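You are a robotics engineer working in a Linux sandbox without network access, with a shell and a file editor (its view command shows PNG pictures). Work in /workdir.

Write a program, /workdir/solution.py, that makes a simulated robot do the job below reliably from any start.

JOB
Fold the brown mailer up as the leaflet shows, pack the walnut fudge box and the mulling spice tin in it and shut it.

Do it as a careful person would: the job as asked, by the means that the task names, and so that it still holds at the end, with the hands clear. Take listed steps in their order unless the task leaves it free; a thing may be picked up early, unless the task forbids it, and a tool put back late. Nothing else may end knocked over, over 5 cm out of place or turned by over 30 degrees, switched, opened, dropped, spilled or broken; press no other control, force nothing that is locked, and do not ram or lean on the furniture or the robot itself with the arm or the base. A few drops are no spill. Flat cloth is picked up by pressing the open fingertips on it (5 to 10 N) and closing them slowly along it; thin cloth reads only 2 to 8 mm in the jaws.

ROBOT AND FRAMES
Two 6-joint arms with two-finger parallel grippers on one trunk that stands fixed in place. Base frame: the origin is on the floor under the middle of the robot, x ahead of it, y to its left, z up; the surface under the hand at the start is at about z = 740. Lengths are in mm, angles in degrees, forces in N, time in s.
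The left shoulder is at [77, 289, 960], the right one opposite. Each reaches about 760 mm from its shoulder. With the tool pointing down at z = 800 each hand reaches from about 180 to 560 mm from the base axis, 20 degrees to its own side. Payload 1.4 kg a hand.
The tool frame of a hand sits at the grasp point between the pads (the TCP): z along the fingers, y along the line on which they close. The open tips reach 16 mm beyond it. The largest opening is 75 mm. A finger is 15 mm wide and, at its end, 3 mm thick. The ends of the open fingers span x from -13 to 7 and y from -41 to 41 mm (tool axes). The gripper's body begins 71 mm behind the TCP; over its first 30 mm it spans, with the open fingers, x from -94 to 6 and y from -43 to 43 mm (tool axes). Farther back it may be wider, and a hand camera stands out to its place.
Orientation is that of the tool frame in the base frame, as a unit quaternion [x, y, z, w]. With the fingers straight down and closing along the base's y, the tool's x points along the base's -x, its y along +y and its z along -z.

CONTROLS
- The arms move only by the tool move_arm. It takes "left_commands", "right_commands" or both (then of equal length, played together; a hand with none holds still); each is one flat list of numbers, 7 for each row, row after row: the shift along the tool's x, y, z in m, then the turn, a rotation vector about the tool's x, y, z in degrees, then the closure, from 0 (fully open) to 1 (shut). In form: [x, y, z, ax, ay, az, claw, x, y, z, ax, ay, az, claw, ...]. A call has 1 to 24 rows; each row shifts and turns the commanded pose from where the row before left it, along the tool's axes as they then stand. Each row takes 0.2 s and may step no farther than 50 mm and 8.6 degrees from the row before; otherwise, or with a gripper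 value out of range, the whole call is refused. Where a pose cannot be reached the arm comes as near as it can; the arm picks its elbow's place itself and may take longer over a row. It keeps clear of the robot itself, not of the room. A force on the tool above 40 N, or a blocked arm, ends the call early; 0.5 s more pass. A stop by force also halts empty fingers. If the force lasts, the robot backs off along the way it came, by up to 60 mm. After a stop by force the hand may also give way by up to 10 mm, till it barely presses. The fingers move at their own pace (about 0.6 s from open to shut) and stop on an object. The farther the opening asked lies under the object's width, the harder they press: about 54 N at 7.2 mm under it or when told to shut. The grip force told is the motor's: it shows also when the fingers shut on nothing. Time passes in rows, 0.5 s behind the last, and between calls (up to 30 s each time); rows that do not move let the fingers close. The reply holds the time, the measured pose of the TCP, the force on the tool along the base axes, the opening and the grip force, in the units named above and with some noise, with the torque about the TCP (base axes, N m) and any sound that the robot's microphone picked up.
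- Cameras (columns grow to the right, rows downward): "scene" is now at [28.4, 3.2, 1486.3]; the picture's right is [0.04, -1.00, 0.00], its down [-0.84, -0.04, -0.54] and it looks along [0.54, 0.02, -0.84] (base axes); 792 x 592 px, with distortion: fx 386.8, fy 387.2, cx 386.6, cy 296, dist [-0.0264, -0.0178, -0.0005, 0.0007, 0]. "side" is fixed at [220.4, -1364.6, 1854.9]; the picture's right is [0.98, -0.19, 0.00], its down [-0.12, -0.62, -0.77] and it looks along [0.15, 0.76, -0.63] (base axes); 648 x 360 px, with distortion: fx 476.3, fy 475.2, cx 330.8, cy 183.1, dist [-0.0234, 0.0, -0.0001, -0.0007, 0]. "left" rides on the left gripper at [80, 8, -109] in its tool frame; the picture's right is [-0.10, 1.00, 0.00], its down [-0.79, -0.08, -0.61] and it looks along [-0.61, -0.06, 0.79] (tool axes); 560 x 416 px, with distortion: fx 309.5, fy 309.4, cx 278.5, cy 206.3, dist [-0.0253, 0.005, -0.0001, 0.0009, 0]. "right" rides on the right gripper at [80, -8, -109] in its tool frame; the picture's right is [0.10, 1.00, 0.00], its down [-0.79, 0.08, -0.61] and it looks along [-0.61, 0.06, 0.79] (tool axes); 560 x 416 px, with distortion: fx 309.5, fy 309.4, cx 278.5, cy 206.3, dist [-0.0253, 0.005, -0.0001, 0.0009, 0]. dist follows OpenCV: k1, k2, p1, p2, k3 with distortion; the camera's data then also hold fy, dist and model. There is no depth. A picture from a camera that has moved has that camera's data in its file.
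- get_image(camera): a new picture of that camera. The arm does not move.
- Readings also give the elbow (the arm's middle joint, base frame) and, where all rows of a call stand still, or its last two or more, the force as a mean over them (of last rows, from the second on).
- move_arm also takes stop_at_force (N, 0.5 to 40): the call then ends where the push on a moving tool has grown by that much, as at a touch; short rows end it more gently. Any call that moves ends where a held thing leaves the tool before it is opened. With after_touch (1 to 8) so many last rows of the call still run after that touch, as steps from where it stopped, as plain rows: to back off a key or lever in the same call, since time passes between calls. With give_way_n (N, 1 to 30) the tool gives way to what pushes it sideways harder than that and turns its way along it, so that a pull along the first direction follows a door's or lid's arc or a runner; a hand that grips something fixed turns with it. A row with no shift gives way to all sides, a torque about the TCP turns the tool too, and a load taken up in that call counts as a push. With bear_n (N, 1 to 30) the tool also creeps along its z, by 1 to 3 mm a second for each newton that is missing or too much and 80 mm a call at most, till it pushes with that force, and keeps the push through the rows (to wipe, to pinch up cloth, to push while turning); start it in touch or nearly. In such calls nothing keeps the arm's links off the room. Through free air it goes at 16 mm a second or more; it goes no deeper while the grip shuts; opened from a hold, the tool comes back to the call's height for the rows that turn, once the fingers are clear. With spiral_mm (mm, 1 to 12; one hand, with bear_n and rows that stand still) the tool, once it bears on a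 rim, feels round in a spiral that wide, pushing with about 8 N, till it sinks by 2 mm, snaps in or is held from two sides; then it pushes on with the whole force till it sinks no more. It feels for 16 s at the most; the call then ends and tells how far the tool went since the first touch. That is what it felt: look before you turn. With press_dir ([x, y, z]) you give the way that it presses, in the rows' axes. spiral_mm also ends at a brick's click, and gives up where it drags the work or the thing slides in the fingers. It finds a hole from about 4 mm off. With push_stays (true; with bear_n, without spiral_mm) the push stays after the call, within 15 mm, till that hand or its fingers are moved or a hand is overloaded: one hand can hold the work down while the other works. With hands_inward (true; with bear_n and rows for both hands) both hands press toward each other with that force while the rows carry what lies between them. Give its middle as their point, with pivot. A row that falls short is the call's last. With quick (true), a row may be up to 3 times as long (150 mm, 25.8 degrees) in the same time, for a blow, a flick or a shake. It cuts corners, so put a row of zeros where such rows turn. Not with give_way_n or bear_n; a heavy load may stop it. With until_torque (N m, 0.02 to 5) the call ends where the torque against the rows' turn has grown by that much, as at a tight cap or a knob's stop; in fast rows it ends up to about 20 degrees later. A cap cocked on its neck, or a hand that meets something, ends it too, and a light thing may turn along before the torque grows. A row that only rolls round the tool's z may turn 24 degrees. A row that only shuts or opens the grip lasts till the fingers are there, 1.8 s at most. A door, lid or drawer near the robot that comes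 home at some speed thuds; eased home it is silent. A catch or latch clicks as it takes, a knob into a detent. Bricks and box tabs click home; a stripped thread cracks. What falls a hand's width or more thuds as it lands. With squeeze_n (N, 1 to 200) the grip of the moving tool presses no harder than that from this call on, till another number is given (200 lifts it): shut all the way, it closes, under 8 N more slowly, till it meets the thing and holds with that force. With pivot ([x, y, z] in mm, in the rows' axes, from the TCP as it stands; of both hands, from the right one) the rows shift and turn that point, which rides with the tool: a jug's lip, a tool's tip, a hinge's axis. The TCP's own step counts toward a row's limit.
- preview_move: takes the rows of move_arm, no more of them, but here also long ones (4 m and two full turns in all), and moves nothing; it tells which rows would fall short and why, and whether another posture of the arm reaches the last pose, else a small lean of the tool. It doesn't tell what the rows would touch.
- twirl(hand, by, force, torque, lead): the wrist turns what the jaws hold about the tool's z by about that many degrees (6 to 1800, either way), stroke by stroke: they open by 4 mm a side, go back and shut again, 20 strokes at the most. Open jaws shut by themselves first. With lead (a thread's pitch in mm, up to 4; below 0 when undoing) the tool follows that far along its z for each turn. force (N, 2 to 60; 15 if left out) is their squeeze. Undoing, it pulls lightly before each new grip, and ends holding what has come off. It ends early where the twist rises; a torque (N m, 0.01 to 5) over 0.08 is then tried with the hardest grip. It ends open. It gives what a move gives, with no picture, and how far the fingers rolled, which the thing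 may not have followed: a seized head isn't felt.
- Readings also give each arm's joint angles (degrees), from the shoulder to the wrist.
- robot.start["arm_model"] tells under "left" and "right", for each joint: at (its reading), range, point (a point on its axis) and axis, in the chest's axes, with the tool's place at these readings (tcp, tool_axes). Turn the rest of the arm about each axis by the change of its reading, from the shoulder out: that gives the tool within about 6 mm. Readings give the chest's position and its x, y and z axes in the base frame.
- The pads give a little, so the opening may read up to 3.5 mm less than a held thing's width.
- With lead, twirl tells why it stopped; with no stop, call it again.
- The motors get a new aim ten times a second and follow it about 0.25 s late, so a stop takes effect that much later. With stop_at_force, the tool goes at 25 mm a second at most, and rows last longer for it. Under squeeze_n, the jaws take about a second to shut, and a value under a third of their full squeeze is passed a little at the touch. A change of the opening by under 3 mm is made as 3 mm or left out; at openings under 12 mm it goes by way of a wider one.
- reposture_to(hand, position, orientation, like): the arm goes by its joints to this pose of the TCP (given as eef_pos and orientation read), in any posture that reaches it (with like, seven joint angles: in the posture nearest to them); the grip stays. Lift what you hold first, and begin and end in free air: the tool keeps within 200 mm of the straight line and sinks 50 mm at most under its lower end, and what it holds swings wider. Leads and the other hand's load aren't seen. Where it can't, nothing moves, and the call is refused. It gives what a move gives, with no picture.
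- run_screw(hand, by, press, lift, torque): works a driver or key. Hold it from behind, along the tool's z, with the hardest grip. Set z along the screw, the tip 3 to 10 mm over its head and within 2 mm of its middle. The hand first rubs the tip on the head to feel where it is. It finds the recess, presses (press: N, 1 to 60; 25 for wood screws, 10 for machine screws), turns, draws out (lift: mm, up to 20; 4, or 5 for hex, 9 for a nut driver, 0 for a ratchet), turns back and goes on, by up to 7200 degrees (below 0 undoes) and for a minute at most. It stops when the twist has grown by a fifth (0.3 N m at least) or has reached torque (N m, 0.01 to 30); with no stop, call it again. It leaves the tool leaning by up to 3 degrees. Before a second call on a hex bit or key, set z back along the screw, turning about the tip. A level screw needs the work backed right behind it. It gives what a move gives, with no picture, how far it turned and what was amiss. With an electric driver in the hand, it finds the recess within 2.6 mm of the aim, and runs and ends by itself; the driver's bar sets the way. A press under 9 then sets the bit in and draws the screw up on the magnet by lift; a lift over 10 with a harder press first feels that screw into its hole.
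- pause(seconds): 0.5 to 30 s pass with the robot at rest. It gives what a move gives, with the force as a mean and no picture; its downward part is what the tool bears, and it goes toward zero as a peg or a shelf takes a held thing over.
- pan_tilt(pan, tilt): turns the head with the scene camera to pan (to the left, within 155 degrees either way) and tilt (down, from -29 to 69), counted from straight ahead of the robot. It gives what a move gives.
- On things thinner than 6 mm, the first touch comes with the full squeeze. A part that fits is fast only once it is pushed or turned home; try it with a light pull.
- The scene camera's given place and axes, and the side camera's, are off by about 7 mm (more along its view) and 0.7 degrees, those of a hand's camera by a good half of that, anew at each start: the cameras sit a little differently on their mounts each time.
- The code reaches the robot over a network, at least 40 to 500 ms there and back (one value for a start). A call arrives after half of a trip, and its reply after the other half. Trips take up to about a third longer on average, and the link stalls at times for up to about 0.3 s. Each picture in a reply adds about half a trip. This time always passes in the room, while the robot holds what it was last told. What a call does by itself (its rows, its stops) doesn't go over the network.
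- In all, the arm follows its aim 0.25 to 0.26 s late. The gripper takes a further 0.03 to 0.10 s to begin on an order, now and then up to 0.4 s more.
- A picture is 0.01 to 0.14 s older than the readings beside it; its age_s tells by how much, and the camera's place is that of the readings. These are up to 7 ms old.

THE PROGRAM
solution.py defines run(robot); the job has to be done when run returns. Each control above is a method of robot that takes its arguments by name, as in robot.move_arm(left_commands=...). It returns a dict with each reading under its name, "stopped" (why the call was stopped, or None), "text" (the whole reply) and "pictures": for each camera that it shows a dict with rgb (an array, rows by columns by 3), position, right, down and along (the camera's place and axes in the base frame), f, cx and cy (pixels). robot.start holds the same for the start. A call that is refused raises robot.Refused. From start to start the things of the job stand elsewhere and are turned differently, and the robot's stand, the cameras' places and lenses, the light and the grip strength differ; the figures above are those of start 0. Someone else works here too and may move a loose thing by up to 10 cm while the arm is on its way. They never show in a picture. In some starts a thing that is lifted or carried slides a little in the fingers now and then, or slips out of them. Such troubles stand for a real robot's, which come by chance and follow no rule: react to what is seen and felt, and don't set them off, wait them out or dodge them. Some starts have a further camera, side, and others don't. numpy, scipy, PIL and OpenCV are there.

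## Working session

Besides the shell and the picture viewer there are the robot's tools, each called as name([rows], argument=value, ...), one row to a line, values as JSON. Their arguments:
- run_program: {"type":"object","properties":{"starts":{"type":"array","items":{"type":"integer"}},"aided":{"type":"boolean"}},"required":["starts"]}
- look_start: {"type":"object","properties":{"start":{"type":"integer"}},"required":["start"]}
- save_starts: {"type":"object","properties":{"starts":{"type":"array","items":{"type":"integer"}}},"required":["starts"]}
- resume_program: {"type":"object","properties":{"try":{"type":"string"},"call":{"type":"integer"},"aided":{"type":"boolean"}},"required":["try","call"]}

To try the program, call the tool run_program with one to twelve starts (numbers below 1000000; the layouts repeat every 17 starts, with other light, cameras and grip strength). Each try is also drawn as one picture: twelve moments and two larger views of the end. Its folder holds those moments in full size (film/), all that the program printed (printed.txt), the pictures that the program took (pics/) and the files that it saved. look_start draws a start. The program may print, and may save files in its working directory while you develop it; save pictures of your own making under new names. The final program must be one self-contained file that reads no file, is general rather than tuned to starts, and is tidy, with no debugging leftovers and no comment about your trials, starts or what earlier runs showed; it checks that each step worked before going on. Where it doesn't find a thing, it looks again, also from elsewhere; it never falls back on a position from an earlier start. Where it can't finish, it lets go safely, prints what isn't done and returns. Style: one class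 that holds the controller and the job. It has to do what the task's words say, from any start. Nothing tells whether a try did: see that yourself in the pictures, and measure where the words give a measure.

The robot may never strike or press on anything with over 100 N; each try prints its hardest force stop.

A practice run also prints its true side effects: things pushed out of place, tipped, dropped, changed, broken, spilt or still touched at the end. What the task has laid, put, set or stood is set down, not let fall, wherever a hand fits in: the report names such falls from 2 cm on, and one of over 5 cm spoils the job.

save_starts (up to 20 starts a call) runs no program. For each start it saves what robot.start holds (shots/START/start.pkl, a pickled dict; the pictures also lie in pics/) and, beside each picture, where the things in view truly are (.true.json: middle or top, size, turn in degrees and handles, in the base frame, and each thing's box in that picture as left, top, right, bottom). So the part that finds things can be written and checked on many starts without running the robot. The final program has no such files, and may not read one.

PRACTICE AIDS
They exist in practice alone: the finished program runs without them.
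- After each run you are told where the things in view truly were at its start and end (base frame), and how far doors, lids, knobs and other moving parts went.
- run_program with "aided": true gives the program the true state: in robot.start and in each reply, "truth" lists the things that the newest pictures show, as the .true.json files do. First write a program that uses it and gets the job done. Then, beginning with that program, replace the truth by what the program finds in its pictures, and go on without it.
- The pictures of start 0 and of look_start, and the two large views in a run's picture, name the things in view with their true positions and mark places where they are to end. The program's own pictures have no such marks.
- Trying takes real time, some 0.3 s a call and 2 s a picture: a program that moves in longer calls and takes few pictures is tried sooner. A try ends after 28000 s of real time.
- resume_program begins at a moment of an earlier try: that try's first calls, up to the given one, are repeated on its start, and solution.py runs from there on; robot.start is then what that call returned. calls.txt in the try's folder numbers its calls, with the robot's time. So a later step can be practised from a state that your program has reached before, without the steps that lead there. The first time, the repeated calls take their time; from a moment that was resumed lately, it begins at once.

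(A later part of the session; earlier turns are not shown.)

```bash
cd /workdir; ls; ls src dev runs | head -120
```

```text
dev
pics
runs
shots
solution.py
src
start0
tmp
dev:
a1.py
a2.py
a3.py
a4.py
a5.py
a6.py
a7.py
a8.py
a9.py
e10.py
e11.py
e12.py
e13.py
e14.py
e15.py
e16.py
e2.py
e3.py
e4.py
e5.py
e6.py
e7.py
e8.py
e9.py
fake.py
fit.py
geo.py
harness.py
job.py
lib.py
mk.sh
t1.py
t2.py
t3.py
t4.py
t5.py
vis.py

runs:
002_start9
003_start9
004_start9
005_start9
006_start9
007_start9
008_start9
009_start9
010_start9
011_start9
012_start9
013_start0
013_start8
014_start9
015_start9
016_start9
017_start9
018_start9
019_start9
020_start9
021_start9
022_start9
023_start9
024_start9
025_start9
026_start9
027_start9
028_start9
029_start9
030_start9
031_start9
032_start9
033_start9
034_start9
035_start9
036_start9

src:
0_head.py
1_arm.py
2_see.py
3_cal.py
4_things.py
5_fold.py
6_sides.py
```

```bash
cd /workdir; cat src/0_head.py src/1_arm.py
```

```text
"""Fold a one-piece mailer with two arms, pack two things in it and shut it.

Lengths are in mm and angles in degrees. The mailer's frame has its origin on the table under
the middle of its floor, with u toward the lid, v to the left and z up.
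"""
import re
from collections import namedtuple

import cv2
import numpy as np
from scipy.ndimage import gaussian_filter, map_coordinates
from scipy.optimize import least_squares
from scipy.spatial.transform import Rotation

LEFT, RIGHT = 1, -1
NAME = {LEFT: 'left', RIGHT: 'right'}
TABLE = 740.0
CARD = 3.0

# The arms: the joints that move, their stiffness (N m/rad), flex (deg/N m) and play (deg).
JOINTS = [0, 1, 3, 4, 5, 6]
STIFFNESS = np.array([350, 420, 300, 18, 17, 15.])
FLEX = np.array([0, .02, .08, .2, .1, .06])
PLAY = np.array([0, 0, 0, .14, .1, .1])
STRAIGHT = 24.0  # the elbow's angle is kept above this, well short of a stretched arm
OPEN = 75.0
TIP = np.array([0, 0, 16.])
# A finger's cross sections in the tool's frame: z, least x, greatest x, thickness.
FINGER = np.array([(-50, -90, 6, 28), (-35, -50, 6, 18), (-20, -35, 6, 10), (0, -15, 6, 5), (16, -2, 5.5, 2.5)])
# What is calibrated for each arm, with its spread: joint zeros, the base's shift and tilt,
# the camera's shift and turn on its mount, and a common scale.
SPREAD = np.array([4] * 6 + [15] * 3 + [.3] * 2 + [4, 4, 6] + [.5] * 3 + [.003])
TYPICAL = np.array([0] * 9 + [-.1, -.8] + [0] * 6 + [.005])

# The left half of the flat blank's outline, from the front wall round to the tuck flap.
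OUTLINE = [(-110.5, 0), (-112, 5), (-116, 9), (-121.5, 10.5), (-121.5, 95), (-118, 95), (-118, 124),
           (-103.5, 148.3), (-66, 148.3), (-62, 144.5), (-62, 95), (-59.5, 98), (-59.5, 161), (-56, 161),
           (-56, 168), (-54.5, 227), (54.5, 227), (56, 168), (56, 161), (59.5, 161), (59.5, 98), (62, 95),
           (62, 144.5), (66, 148.3), (103.5, 148.3), (118, 124), (118, 95), (121.5, 95), (124, 87),
           (127, 98), (133, 108.5), (143, 120), (156, 131), (172, 140), (212, 140), (228, 87), (236, 87),
           (236, 82), (277, 82), (287, 77), (291.5, 67), (291.5, 0)]

# The panels of the left half as they lie flat: parent, a point of the crease, its axis, corners.
PANELS = {
    'floor': (None, None, None, [(-59, 98), (59, 98)]),
    'front': ('floor', (-59, 0), (0, 1), [(-121.5, 95), (-59, 95)]),
    'back': ('floor', (59, 0), (0, -1), [(59, 95), (121.5, 95)]),
    'lid': ('back', (122, 0), (0, -1), [(122, 87), (236, 87)]),
    'tuck': ('lid', (236, 0), (0, -1), [(236, 82), (277, 82), (287, 77), (291.5, 67)]),
    'front ear': ('front', (0, 95), (1, 0), [(-118, 95), (-118, 124), (-103.5, 148.3), (-62, 148.3), (-62, 95)]),
    'back ear': ('back', (0, 95), (1, 0), [(62, 95), (62, 148.3), (103.5, 148.3), (118, 124), (118, 95)]),
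    'outer': ('floor', (0, 98.2), (1, 0), [(-59.5, 98), (-59.5, 161), (59.5, 161), (59.5, 98)]),
    'top': ('outer', (0, 161.3), (1, 0), [(-56, 161.3), (-56, 168.6), (56, 168.6), (56, 161.3)]),
    'inner': ('top', (0, 168.6), (1, 0), [(-56, 168.6), (-54.5, 227), (54.5, 227), (56, 168.6)]),
    'wing': ('lid', (0, 87), (1, 0), [(124, 87), (127, 98), (133, 108.5), (143, 120), (156, 131), (172, 140),
                                      (212, 140), (228, 87)]),
}
WHOLE = ('floor', 'front', 'back', 'lid', 'tuck')

# The things to pack, each with the hand that is nearer to it: name, length, width, height.
Thing = namedtuple('Thing', 'name length width height')
THINGS = {LEFT: Thing('walnut fudge box', 110, 52, 20), RIGHT: Thing('mulling spice tin', 85, 50, 18)}

# A waypoint of a hand: its true pose, the jaws' opening, and the force that it is to bear.
Key = namedtuple('Key', 'pose width force', defaults=(None, (0, 0, 0)))


class Stuck(Exception):
    """A step that cannot be done or did not work."""


def unit(v):
    return np.asarray(v, float) / np.linalg.norm(v)


def turn(vector):
    """The rotation matrix of a rotation vector given in degrees."""
    return cv2.Rodrigues(np.radians(np.asarray(vector, float)))[0]


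def turn_of(matrix):
    """The rotation vector, in degrees, of a rotation matrix."""
    if np.trace(matrix) < 2.99:
        return np.degrees(cv2.Rodrigues(np.ascontiguousarray(matrix))[0].ravel())
    return np.degrees((matrix - matrix.T)[[2, 0, 1], [1, 2, 0]] / 2)


def rx(angle):
    return turn([angle, 0, 0])


def ry(angle):
    return turn([0, angle, 0])


def rz(angle):
    return turn([0, 0, angle])


def pose(point, axes=np.eye(3)):
    matrix = np.eye(4)
    matrix[:3, :3], matrix[:3, 3] = axes, point
    return matrix


def inverse(matrix):
    return pose(-matrix[:3, :3].T @ matrix[:3, 3], matrix[:3, :3].T)


def place(matrix, points):
    return np.asarray(points, float) @ matrix[:3, :3].T + matrix[:3, 3]


def twist(six):
    """The pose of a shift and a rotation vector."""
    return pose(six[:3], turn(six[3:]))


def twist_of(matrix):
    return np.r_[matrix[:3, 3], turn_of(matrix[:3, :3])]


def nearest_rotation(matrix):
    u, _, vt = np.linalg.svd(matrix)
    return u @ vt


def wrench(force, lever=(0, 0, 0)):
    """A force (N) with its moment (N mm) about the middle of the fingertips."""
    return np.asarray(force, float) if len(force) == 6 else np.r_[force, np.cross(lever, force)]


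def raised(matrix, height):
    return pose([0, 0, height]) @ matrix


def panel_frames(folds):
    """For each (panel, side) the pose that takes its flat corners to where the folds put them."""
    frames = {('floor', 0): np.eye(4)}
    for name, (parent, point, axis, _) in list(PANELS.items())[1:]:
        for side in (0,) if name in WHOLE else (LEFT, RIGHT):
            crease = np.array([point[0], point[1] * side, CARD / 2])
            spin = turn(np.array([axis[0] * side, axis[1], 0]) * folds.get((name, side), 0))
            frames[name, side] = frames[parent, 0 if parent in WHOLE else side] @ pose(crease - spin @ crease, spin)
    return frames


def panel_corners(name, side):
    corners = np.array(PANELS[name][3], float)
    return corners * [1, side] if side else np.vstack([corners, corners[::-1] * [1, -1]])


def finger_surface(width):
    """Points on both fingers, in the tool's frame."""
    z = np.arange(-40., 16.5)
    low, high, thick = (np.interp(z, FINGER[:, 0], FINGER[:, k]) for k in (1, 2, 3))
    return np.vstack([np.c_[low + share * (high - low), side * (width / 2 + out * thick), z]
                      for share in (0, .5, 1) for out in (0, 1) for side in (1, -1)])


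def within(corners, points):
    """Which points lie inside a convex polygon."""
    edges, offsets = np.roll(corners, -1, 0) - corners, points[:, None, :2] - corners
    sides = edges[:, 0] * offsets[..., 1] - edges[:, 1] * offsets[..., 0]
    return (sides >= 0).all(1) | (sides <= 0).all(1)


DOWN = np.diag([-1., 1, -1])


class MailerJob:
    """The controller of the two arms and the job that they do."""

    def __init__(self, robot):
        self.robot = robot
        self.reply = robot.start
        self.model, self.mount, self.error = {}, {}, {}
        self.command, self.key, self.joints, self.trim = {}, {}, {}, {}
        chest = np.array([0, 0, robot.start['chest position'][2]])
        for hand, name in NAME.items():
            arm = robot.start['arm_model'][name]
            self.model[hand] = dict(
                at=np.array(arm['at'], float)[JOINTS], range=np.array(arm['range'], float)[JOINTS],
                point=np.array(arm['point'], float)[JOINTS] + chest,
                axis=[unit(arm['axis'][j]) for j in JOINTS],
                tool=pose(arm['tcp'] + chest, nearest_rotation(np.array(arm['tool_axes']).T)))
            self.mount[hand] = inverse(self.reading(hand)) @ self.given_pose(robot.start['pictures'][name])
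            self.error[hand] = TYPICAL.copy()
            self.rebase(hand)
        self.scene_fix = np.eye(4)
        self.box = None

    # ---------------------------------------------------------------- kinematics

    def chain(self, hand, q):
        """The tool's pose as the motors would read it, with the joints' places and axes."""
        arm, matrix, points, axes = self.model[hand], np.eye(4), [], []
        for point, axis, angle in zip(arm['point'], arm['axis'], q - arm['at']):
            points.append(place(matrix, point))
            axes.append(matrix[:3, :3] @ axis)
            spin = turn(axis * angle)
            matrix = matrix @ pose(point - spin @ point, spin)
        return matrix @ arm['tool'], np.array(points), np.array(axes)

    def torques(self, hand, q, force):
        """The joints' torques (N m) from the arm's weight and from a force on the fingertips."""
        tool, points, axes = self.chain(hand, q)
        middles = [*(points[1:4] + points[2:5]) / 2, points[5], place(tool, [-35, 0, -95])]
        weights = -9.81 * np.array([0, 1.2, 1., .45, .35, .75])
        beyond = np.cumsum(weights[::-1])[::-1]
        moments = np.cumsum((np.vstack([points[0], middles]) * weights[:, None])[::-1], 0)[::-1]
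        levers = moments - points * beyond[:, None]
        weight = axes[:, 0] * levers[:, 1] - axes[:, 1] * levers[:, 0]
        load = wrench(force)
        return weight / 1000, (np.cross(axes, place(tool, TIP) - points) @ load[:3] + axes @ load[3:]) / 1000

    def sag(self, hand, q, force=(0, 0, 0)):
        """How far the links lie from the motors' angles under their load."""
        torque = sum(self.torques(hand, q, force))
        return FLEX * torque + PLAY * np.tanh(torque / .05)

    def base(self, hand, error):
        shoulder = self.model[hand]['point'][1] * [0, 0, 1]
        return pose(shoulder + error[6:9], turn([*error[9:11], 0])) @ pose(-shoulder)

    def true_pose(self, hand, q, force=(0, 0, 0)):
        error = self.error[hand]
        return self.base(hand, error) @ self.chain(hand, q + error[:6] + self.sag(hand, q, force))[0]

    def solve(self, hand, goal, q):
        """The joint angles near q at which the motors read the goal, and how far they miss it."""
        weight, limits = np.array([1, 1, 1, 3.5, 3.5, 3.5]), self.model[hand]['range']
        for _ in range(60):
            tool, points, axes = self.chain(hand, q)
            miss = np.r_[goal[:3, 3] - tool[:3, 3], turn_of(goal[:3, :3] @ tool[:3, :3].T)] * weight
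            if np.linalg.norm(miss) < .03:
                break
            jacobian = np.vstack([np.radians(np.cross(axes, tool[:3, 3] - points)).T, axes.T]) * weight[:, None]
            step = np.linalg.solve(jacobian.T @ jacobian + .008 * np.eye(6), jacobian.T @ miss)
            q = np.clip(q + step * min(1, 20 / np.abs(step).max()), limits[:, 0] - 12, limits[:, 1] + 12)
        return q, np.linalg.norm(miss)

    def motors_for(self, hand, goal, q=None, force=(0, 0, 0)):
        """The motor angles that truly bring the tool to the goal, and their least room to a limit."""
        error, limits = self.error[hand], self.model[hand]['range']
        q = np.array([20, 30, 90, 50, 90, 0.]) if q is None else q
        links, miss = self.solve(hand, inverse(self.base(hand, error)) @ goal, q + error[:6])
        q = links - error[:6]
        q = q - self.sag(hand, q, force)
        room = min((q - limits[:, 0]).min(), (limits[:, 1] - q).min(), q[2] - STRAIGHT)
        return q, room if miss < .5 else -99

    def reaches(self, hand, goals, room):
        return all(self.motors_for(hand, goal)[1] > room for goal in goals)

    def reading(self, hand):
        name = NAME[hand]
        return pose(self.reply[name + '_eef_pos'], Rotation.from_quat(self.reply[name + '_orientation']).as_matrix())

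    def motors(self, hand):
        return self.solve(hand, self.reading(hand), np.array(self.reply[NAME[hand] + '_joint angles'])[JOINTS])[0]

    def where(self, hand):
        """Where the tool truly is."""
        return self.true_pose(hand, self.motors(hand), self.key[hand].force)

    def felt(self, hand):
        return np.array(self.reply[NAME[hand] + '_ft_force'])

    def opening(self, hand):
        return self.reply[NAME[hand] + '_width']

    # ---------------------------------------------------------------- motion

    def rebase(self, hand):
        """Go on from where the hand has got to."""
        self.command[hand], self.joints[hand], self.trim[hand] = self.reading(hand), self.motors(hand), np.zeros(6)
        width = self.key[hand].width if hand in self.key else self.opening(hand)
        self.key[hand] = Key(self.true_pose(hand, self.joints[hand]), width)

    def play(self, rows, **options):
        """Send each hand through its rows, each a waypoint with the motor angles that reach it.

        Card that slips from between the jaws does not end the move, but is noted in self.slipped."""
        count, done, self.slipped = max(map(len, rows.values())), 0, False
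        while done < count:
            commands = {}
            for hand, path in rows.items():
                numbers = []
                for key, q in (path + path[-1:] * count)[done:min(done + 24, count)]:
                    give = np.degrees(self.torques(hand, q, key.force)[1] / STIFFNESS)
                    limits = self.model[hand]['range']
                    aim = self.chain(hand, np.clip(q - give + self.trim[hand], limits[:, 0] + .3, limits[:, 1] - .3))[0]
                    step = twist_of(inverse(self.command[hand]) @ aim)
                    step /= max(1, np.linalg.norm(step[:3]) / 49, np.linalg.norm(step[3:]) / 8.4)
                    numbers += [*step[:3] / 1000, *step[3:], np.clip(1 - key.width / OPEN, 0, 1)]
                    self.command[hand], self.key[hand], self.joints[hand] = self.command[hand] @ twist(step), key, q
                commands[NAME[hand] + '_commands'] = [float(number) for number in numbers]
            self.reply = self.robot.move_arm(**commands, **options)
            text = self.reply['text']
            if 'left the tool' in text:
                self.slipped, done = True, done + int(re.search(r'in row (\d+)', text)[1])
                count = max(count, done + 3)
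                rows = {hand: rows.get(hand, [(self.key[hand], self.joints[hand])]) for hand in NAME}
                self.command = {hand: self.reading(hand) for hand in NAME}
            elif self.reply['stopped'] or 'out of reach' in text:
                for hand in NAME if self.reply['stopped'] else rows:
                    self.rebase(hand)
                raise Stuck(f"a move was cut short ({self.reply['stopped'] or 'out of reach'})")
            else:
                done += 24

    def rows(self, hand, keys, step, by_joints):
        """Cut the way through the waypoints into rows of about the given length."""
        path, last, q = [], self.key[hand], self.joints[hand]
        for key in keys if isinstance(keys, list) else [keys]:
            key = key if isinstance(key, Key) else Key(key)
            key = key._replace(width=last.width if key.width is None else key.width, force=wrench(key.force))
            start, end = q, self.motors_for(hand, key.pose, q, key.force)[0]
            ends = place(last.pose, TIP), place(key.pose, TIP)
            spin = turn_of(last.pose[:3, :3].T @ key.pose[:3, :3])
            needs = [np.linalg.norm(ends[1] - ends[0]) / step, np.linalg.norm(spin) / min(6, step * .7),
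                     np.abs(end - start).max() / 5 * by_joints, np.linalg.norm((key.force - wrench(last.force))[:3]) / 8, 1]
            for share in np.linspace(0, 1, int(np.ceil(max(needs) - 1e-6)) + 1)[1:]:
                force = (1 - share) * wrench(last.force) + share * key.force
                if by_joints:
                    q = start + share * (end - start)
                    goal = self.true_pose(hand, q)
                else:
                    axes = last.pose[:3, :3] @ turn(spin * share)
                    goal = pose(ends[0] + share * (ends[1] - ends[0]) - axes @ TIP, axes)
                q, room = self.motors_for(hand, goal, q, force)
                if room < 0:
                    raise Stuck(f'the {NAME[hand]} hand cannot reach {np.round(goal[:3, 3])} {np.round(q)}')
                path.append((Key(goal, last.width + share * (key.width - last.width), force), q))
            last = key
        return path

    def move(self, ways, step=8, by_joints=False, **options):
        """Move the hands through their waypoints, in straight lines unless by_joints is set."""
        self.play({hand: self.rows(hand, keys, step, by_joints) for hand, keys in ways.items()}, **options)

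    def travel(self, ways):
        for hand in ways:
            self.trim[hand] = np.zeros(6)
        self.move(ways, 35, by_joints=True)

    def hold(self, hands, rows=2, width=None, **options):
        """Stand still for some rows, with the jaws going to the given opening."""
        keys = {hand: self.key[hand] if width is None else self.key[hand]._replace(width=width) for hand in hands}
        self.play({hand: [(key, self.joints[hand])] * rows for hand, key in keys.items()}, **options)

    def settle(self, hands):
        """Make up for what the joints trail their command by."""
        for hand in hands:
            self.trim[hand] = np.clip(self.trim[hand] + self.joints[hand] - self.motors(hand), -3, 3)
        self.hold(hands, 1)

    def park(self, hands=(LEFT, RIGHT), width=None):
        self.travel({hand: Key(pose([280, 430 * hand, 960], DOWN), width) for hand in hands})

    def spot(self, side, point, axes=DOWN, tip=TIP):
        """The tool's pose with its tip at a point of the mailer, given for the left side."""
        mirror = np.diag([1., side, 1])
        axes = mirror @ axes @ mirror
        return self.box @ pose(mirror @ point - axes @ (mirror @ tip), axes)

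    def against(self, side, panel, folds, point, axes, away, gap=0., force=0., width=0.):
        """The waypoint at which the fingers, drawn from a point in the direction away, just touch a panel's outside.

        The panel, the folds, the point and the directions are given for the left side."""
        key = (panel, 0 if panel in WHOLE else LEFT)
        frame = panel_frames({(name, 0 if name in WHOLE else LEFT): angle for name, angle in folds.items()})[key]
        surface = place(inverse(frame) @ pose(point - axes @ TIP, axes), finger_surface(width))
        way, shift = frame[:3, :3].T @ unit(away), 60.
        while shift > -60:
            moved = surface + way * shift
            if (moved[within(panel_corners(*key), moved), 2] > 0).any():
                break
            shift -= .25 if shift < 20 else 1
        goal = self.spot(side, point + unit(away) * (shift + gap), axes)
        return Key(goal, width, self.box[:3, :3] @ (unit(away) * [1, side, 1]) * force)
```

```bash
cd /workdir; cat src/2_see.py src/3_cal.py src/4_things.py
```

```text
    # ---------------------------------------------------------------- pictures

    @staticmethod
    def given_pose(picture):
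        axes = np.column_stack([picture['right'], picture['down'], picture['along']])
        return pose(picture['position'], nearest_rotation(axes))

    def look(self, hand=None):
        """A picture from a hand's camera, or else the head's, with the camera's true pose."""
        name = NAME.get(hand, 'scene')
        picture = dict(self.robot.get_image(camera=name)['pictures'][name])
        if hand:
            picture['pose'] = self.where(hand) @ self.mount[hand] @ twist(self.error[hand][11:17])
        else:
            picture['pose'] = self.scene_fix @ self.given_pose(picture)
        picture['smooth'] = gaussian_filter(picture['rgb'].astype(np.float32), (.7, .7, 0))
        return picture

    @staticmethod
    def project(picture, points, camera=None):
        local = place(inverse(picture['pose'] if camera is None else camera), points)
        x, y = np.moveaxis(local[..., :2] / np.maximum(local[..., 2:], 1e-3), -1, 0)
        k1, k2, p1, p2 = picture.get('dist', [0] * 4)[:4]
        r2 = np.minimum(x * x + y * y, 2.5)
        gain = 1 + k1 * r2 + k2 * r2 * r2
        column = (x * gain + 2 * p1 * x * y + p2 * (r2 + 2 * x * x)) * picture['f'] + picture['cx']
        row = (y * gain + p1 * (r2 + 2 * y * y) + 2 * p2 * x * y) * picture.get('fy', picture['f']) + picture['cy']
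        return np.stack([column, row], -1)

    @staticmethod
    def blank_outline():
        half = np.array(OUTLINE, float)
        return np.vstack([half, (half * [1, -1])[-2:0:-1]])

    def outline_points(self):
        """Points along the flat blank's free edges, with their outward normals."""
        corners, points, normals = self.blank_outline(), [], []
        for a, b in zip(corners, np.roll(corners, -1, 0)):
            length = np.linalg.norm(b - a)
            for share in np.linspace(3, length - 3, max(2, int(length / 4))) / length if length >= 9 else []:
                u, v = a + share * (b - a)
                if not (55 < abs(u) < 63 and 95 < abs(v) < 152):
                    points.append([u, v, CARD])
                    normals.append([(a - b)[1] / length, (b - a)[0] / length, 0])
        return np.array(points), np.array(normals)

    def card_edges(self, picture, camera, points, normals, reach):
        """Where brown gives way to the table near each point: pixels, their normals, and which count."""
        pixels = self.project(picture, points, camera)
        along = self.project(picture, points + np.cross(normals, [0, 0, 1]), camera) - pixels
        across = along[:, ::-1] * [1, -1] / (np.linalg.norm(along, axis=1)[:, None] + 1e-9)
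        across *= np.sign((across * (self.project(picture, points + normals, camera) - pixels)).sum(1))[:, None]
        steps = np.arange(-reach - 4, reach + 4.1, .5)
        probes = pixels[:, None] + across[:, None] * steps[:, None]
        red, green, blue = (map_coordinates(picture['smooth'][..., k], [probes[..., 1], probes[..., 0]], order=1,
                                            mode='nearest') for k in range(3))
        light = (red + green + blue) / 3
        fall = (np.roll(red - blue, 2, 1) - np.roll(red - blue, -2, 1)) / (np.roll(light, 4, 1) + 25)
        fall[:, :8] = fall[:, -8:] = 0
        index, best = np.arange(len(points)), np.clip(fall.argmax(1), 8, len(steps) - 9)
        before, peak, after = (fall[index, best + k] for k in (-1, 0, 1))
        offset = steps[best] + np.clip(.25 * (before - after) / np.minimum(before - 2 * peak + after, -1e-6), -.5, .5)
        size = picture['rgb'].shape[1::-1]
        good = (place(inverse(camera), points)[:, 2] > 20) & ((pixels > 4) & (pixels < np.array(size) - 5)).all(1)
        good &= (peak > .07) & (light[index, best + 8] > .35 * light[index, best - 6]) & (light[index, best - 6] > 25)
        return pixels + across * offset[:, None], across, good

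    def sight_blank(self, picture, reaches=(36, 28, 20, 12, 6, 3, 3)):
        """The camera's pose in the flat blank's frame, the weight of that fit, and its count of edge points."""
        points, normals = self.outline_points()
        camera = inverse(self.box) @ picture['pose']
        for reach in reaches:
            edges, across, good = self.card_edges(picture, camera, points, normals, reach)

            def misses(x):
                pixels = self.project(picture, points[good], camera @ twist(x))
                return np.r_[((pixels - edges[good]) * across[good]).sum(1), x * np.repeat([.02, .07], 3)]

            fit = least_squares(misses, np.zeros(6), loss='cauchy', f_scale=max(.5, reach / 6))
            camera = camera @ twist(fit.x)
        slopes = np.column_stack([(misses(step) - misses(0 * step)) / 1e-3 for step in np.eye(6) * 1e-3])
        spread = np.linalg.inv(slopes.T @ slopes) * 1.5 ** 2 + np.diag(np.repeat([.3, .09], 3) ** 2)
        matched = np.abs(fit.fun[:-6]) < 1
        return camera, np.linalg.cholesky(np.linalg.inv(spread)).T, matched.sum() * (matched.sum() > .6 * good.sum())

    # ---------------------------------------------------------------- calibration

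    def viewpoints(self, hand, count):
        """Well spread poses from which the hand's camera sees the blank, in a short order."""
        random, found = np.random.default_rng(1), []
        while len(found) < 6 * count:
            axes = turn([*random.normal(0, 23, 2), 0]) @ rz(random.uniform(-150, 90) * hand) @ DOWN
            sight = axes @ self.mount[hand][:3, 2]
            target = place(self.box, [random.uniform(-20, 130), random.uniform(-40, 100) * hand, 0])
            camera = target - sight * random.uniform(200, 300)
            goal = pose(camera - axes @ self.mount[hand][:3, 3], axes)
            if sight[2] > -.65 or goal[2, 3] < TABLE + 85:
                continue
            q, room = self.motors_for(hand, goal)
            ahead = np.r_[self.chain(hand, q)[1][3:, 0], camera[0], goal[0, 3]]
            if room > 9 and 225 < ahead.min() and ahead.max() < self.box[0, 3] + 260:
                found.append((q, goal))
        chosen = [min(found, key=lambda view: view[1][2, 2])]
        while len(chosen) < count:
            chosen.append(max(found, key=lambda view: min(np.linalg.norm(view[0] - q) for q, _ in chosen)))
        order = [chosen.pop(0)]
        while chosen:
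            order.append(chosen.pop(int(np.argmin([np.abs(q - order[-1][0]).max() for q, _ in chosen]))))
        return [goal for _, goal in order]

    def see_fingertips(self, hand, pictures):
        """The pixels of the open fingers' ends, which stand dark against all that was seen."""
        light = gaussian_filter(np.max([picture['rgb'].mean(2) for picture in pictures], 0), .5)
        camera, found = self.mount[hand] @ twist(self.error[hand][11:17]), []
        for side in (1, -1):
            point = np.array([5.5, side * (OPEN / 2 + 1.3), 15.5])
            column, row = self.project(pictures[0], point, camera).astype(int) - [20, 25]
            window = cv2.resize(light[row:row + 45, column:column + 40], None, fx=4, fy=4)
            rows, columns = np.nonzero(window < (np.percentile(window, 2) + np.percentile(window, 70)) / 2)
            if len(rows) and rows.min() > 8:
                top = rows < rows.min() + 5
                found.append((point, (np.array([columns[top].mean(), rows.min()]) - 1.5) / 4 + [column, row]))
        return found

    def fit_arm(self, hand, sights, tips=(), touches=()):
        """Fit the arm's errors to its sights of the blank and its fingertips, and to its touches."""
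        sags = [self.sag(hand, sight['q']) for sight in sights]

        def misses(x):
            error = TYPICAL + x * SPREAD
            base, mount, out = self.base(hand, error), self.mount[hand] @ twist(error[11:17]), [x]
            for sight, sag in zip(sights, sags):
                seen = sight['box'] @ pose(sight['camera'][:3, 3] * (1 + error[17]), sight['camera'][:3, :3])
                camera = base @ self.chain(hand, sight['q'] + error[:6] + sag)[0] @ mount
                out.append(sight['weight'] @ twist_of(inverse(seen) @ camera))
            for point, pixel in tips:
                out.append((self.project(sights[0]['picture'], point, mount) - pixel) / .6)
            for q, height in touches:
                out.append([(place(base @ self.chain(hand, q + error[:6])[0], TIP)[2] - height) / .3])
            return np.concatenate(out)

        fit = least_squares(misses, (self.error[hand] - TYPICAL) / SPREAD, loss='soft_l1', f_scale=2.5, max_nfev=8)
        self.error[hand] = TYPICAL + fit.x * SPREAD
        self.key[hand] = self.key[hand]._replace(pose=self.true_pose(hand, self.joints[hand]))
        return np.sqrt(np.mean(fit.fun ** 2))

    def calibrate(self, hand):
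        """Learn where the hand and its camera truly are, with the flat blank as the gauge."""
        sights, touches, lags = [], [], []
        for goal in self.viewpoints(hand, 12):
            self.travel({hand: [Key(goal, OPEN)] * 2})
            picture = self.look(hand)
            lags.append((self.command[hand], self.reading(hand)))
            camera, weight, count = self.sight_blank(picture)
            if count > 50:
                sights.append(dict(q=self.motors(hand), box=self.box, camera=camera, weight=weight, picture=picture))
                self.fit_arm(hand, sights)
        if len(sights) < 6:
            raise Stuck(f'the {NAME[hand]} camera does not see the blank')
        slip = least_squares(lambda x: np.ravel([twist_of(inverse(read) @ twist(x) @ aim) * np.repeat([1, 3], 3)
                                                 for aim, read in lags]), np.zeros(6)).x
        self.command[hand] = twist(slip) @ self.command[hand]
        tips = self.see_fingertips(hand, [sight['picture'] for sight in sights])
        self.fit_arm(hand, sights, tips)
        points = (0, 130), (20, 20), (-80, 50), (90, 70), (0, 195), (-25, 60), (170, 100), (-90, 115)
        goals = [pose(place(self.box, [u, v * hand, CARD + TIP[2]]), rz(-20 * hand) @ DOWN) for u, v in points]
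        for goal in [goal for goal in goals if goal[0, 3] > 230 and self.reaches(hand, [raised(goal, 30), goal], 4)][:3]:
            self.travel({hand: [Key(raised(goal, 30), 0), raised(goal, 8)]})
            self.move({hand: [goal, Key(raised(goal, -1), force=(0, 0, 10))]}, 3)
            q = self.motors(hand)
            if self.felt(hand)[2] > 5:
                touches.append((q + self.sag(hand, q, self.felt(hand)), TABLE + CARD))
            self.move({hand: [goal, raised(goal, 30)]}, 15)
        miss = self.fit_arm(hand, sights, tips, touches)
        self.park([hand])
        self.dbg_cal = (sights, tips, touches, slip, miss)
        return miss < 2.5

    # ---------------------------------------------------------------- the things to pack

    def grip_for(self, hand, places):
        """The tool's pose in a thing's frame that leaves the arm most room at all the thing's places."""
        grips = []
        for flip in 0, 180:
            for lean in 0, -12, -24, 12:
                axes = rz(flip) @ ry(lean) @ DOWN
                grip = pose([0, 0, 5 + abs(lean) / 8] - axes @ (TIP + [-2, 0, 0]), axes)
                room = min(self.motors_for(hand, raised(at @ grip, lift))[1] for at in places for lift in (0, 85))
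                grips.append((min(room, 15) - abs(lean) / 10, grip))
        return max(grips, key=lambda entry: entry[0])

    def carry(self, goals):
        """Take each hand's thing and set it down at its goal."""
        grips = {}
        for hand, goal in list(goals.items()):
            choices = [(*self.grip_for(hand, [self.things[hand], at]), at) for at in (goal, goal @ pose([0, 0, 0], rz(180)))]
            _, grips[hand], goals[hand] = max(choices, key=lambda choice: choice[0])
        self.travel({hand: [Key(raised(self.things[hand] @ grips[hand], 70), OPEN)] * 2 for hand in goals})
        self.move({hand: [raised(self.things[hand] @ grips[hand], 25)] * 2 for hand in goals}, 15)
        self.settle(goals)
        self.move({hand: self.things[hand] @ grips[hand] for hand in goals}, 8)
        self.hold(goals, 4, 35, squeeze_n=8)
        self.move({hand: raised(self.key[hand].pose, 30) for hand in goals}, 10)
        self.travel({hand: raised(goal @ grips[hand], 30) for hand, goal in goals.items()})
        self.move({hand: [raised(goal @ grips[hand], 6), goal @ grips[hand]] for hand, goal in goals.items()}, 6)
        self.hold(goals, 3, OPEN)
        self.move({hand: raised(self.key[hand].pose, 70) for hand in goals}, 25)
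        self.things.update(goals)

    def drag(self, goal):
        """Slide the blank to the goal under one hand's open fingertips."""
        hand = LEFT if self.box[1, 3] + goal[1, 3] > 0 else RIGHT
        start, axes = self.box, ry(-12) @ DOWN
        touch = inverse(start) @ self.spot(hand, [-10, 35, CARD], axes, TIP + [2, 0, 0])
        self.travel({hand: [Key(raised(start @ touch, 50), OPEN), raised(start @ touch, 8)]})
        self.move({hand: [start @ touch, Key(start @ touch, force=(0, 0, 9))]}, 4)
        drift = goal[:3, 3] - start[:3, 3]
        rub = -4 * drift / max(np.linalg.norm(drift), 20) + [0, 0, 9]
        self.move({hand: [Key(start @ touch, force=rub), Key(goal @ touch, force=rub), Key(goal @ touch, force=(0, 0, 9))]}, 10)
        self.move({hand: [goal @ touch, raised(goal @ touch, 70)]}, 25)
        self.box = goal
```

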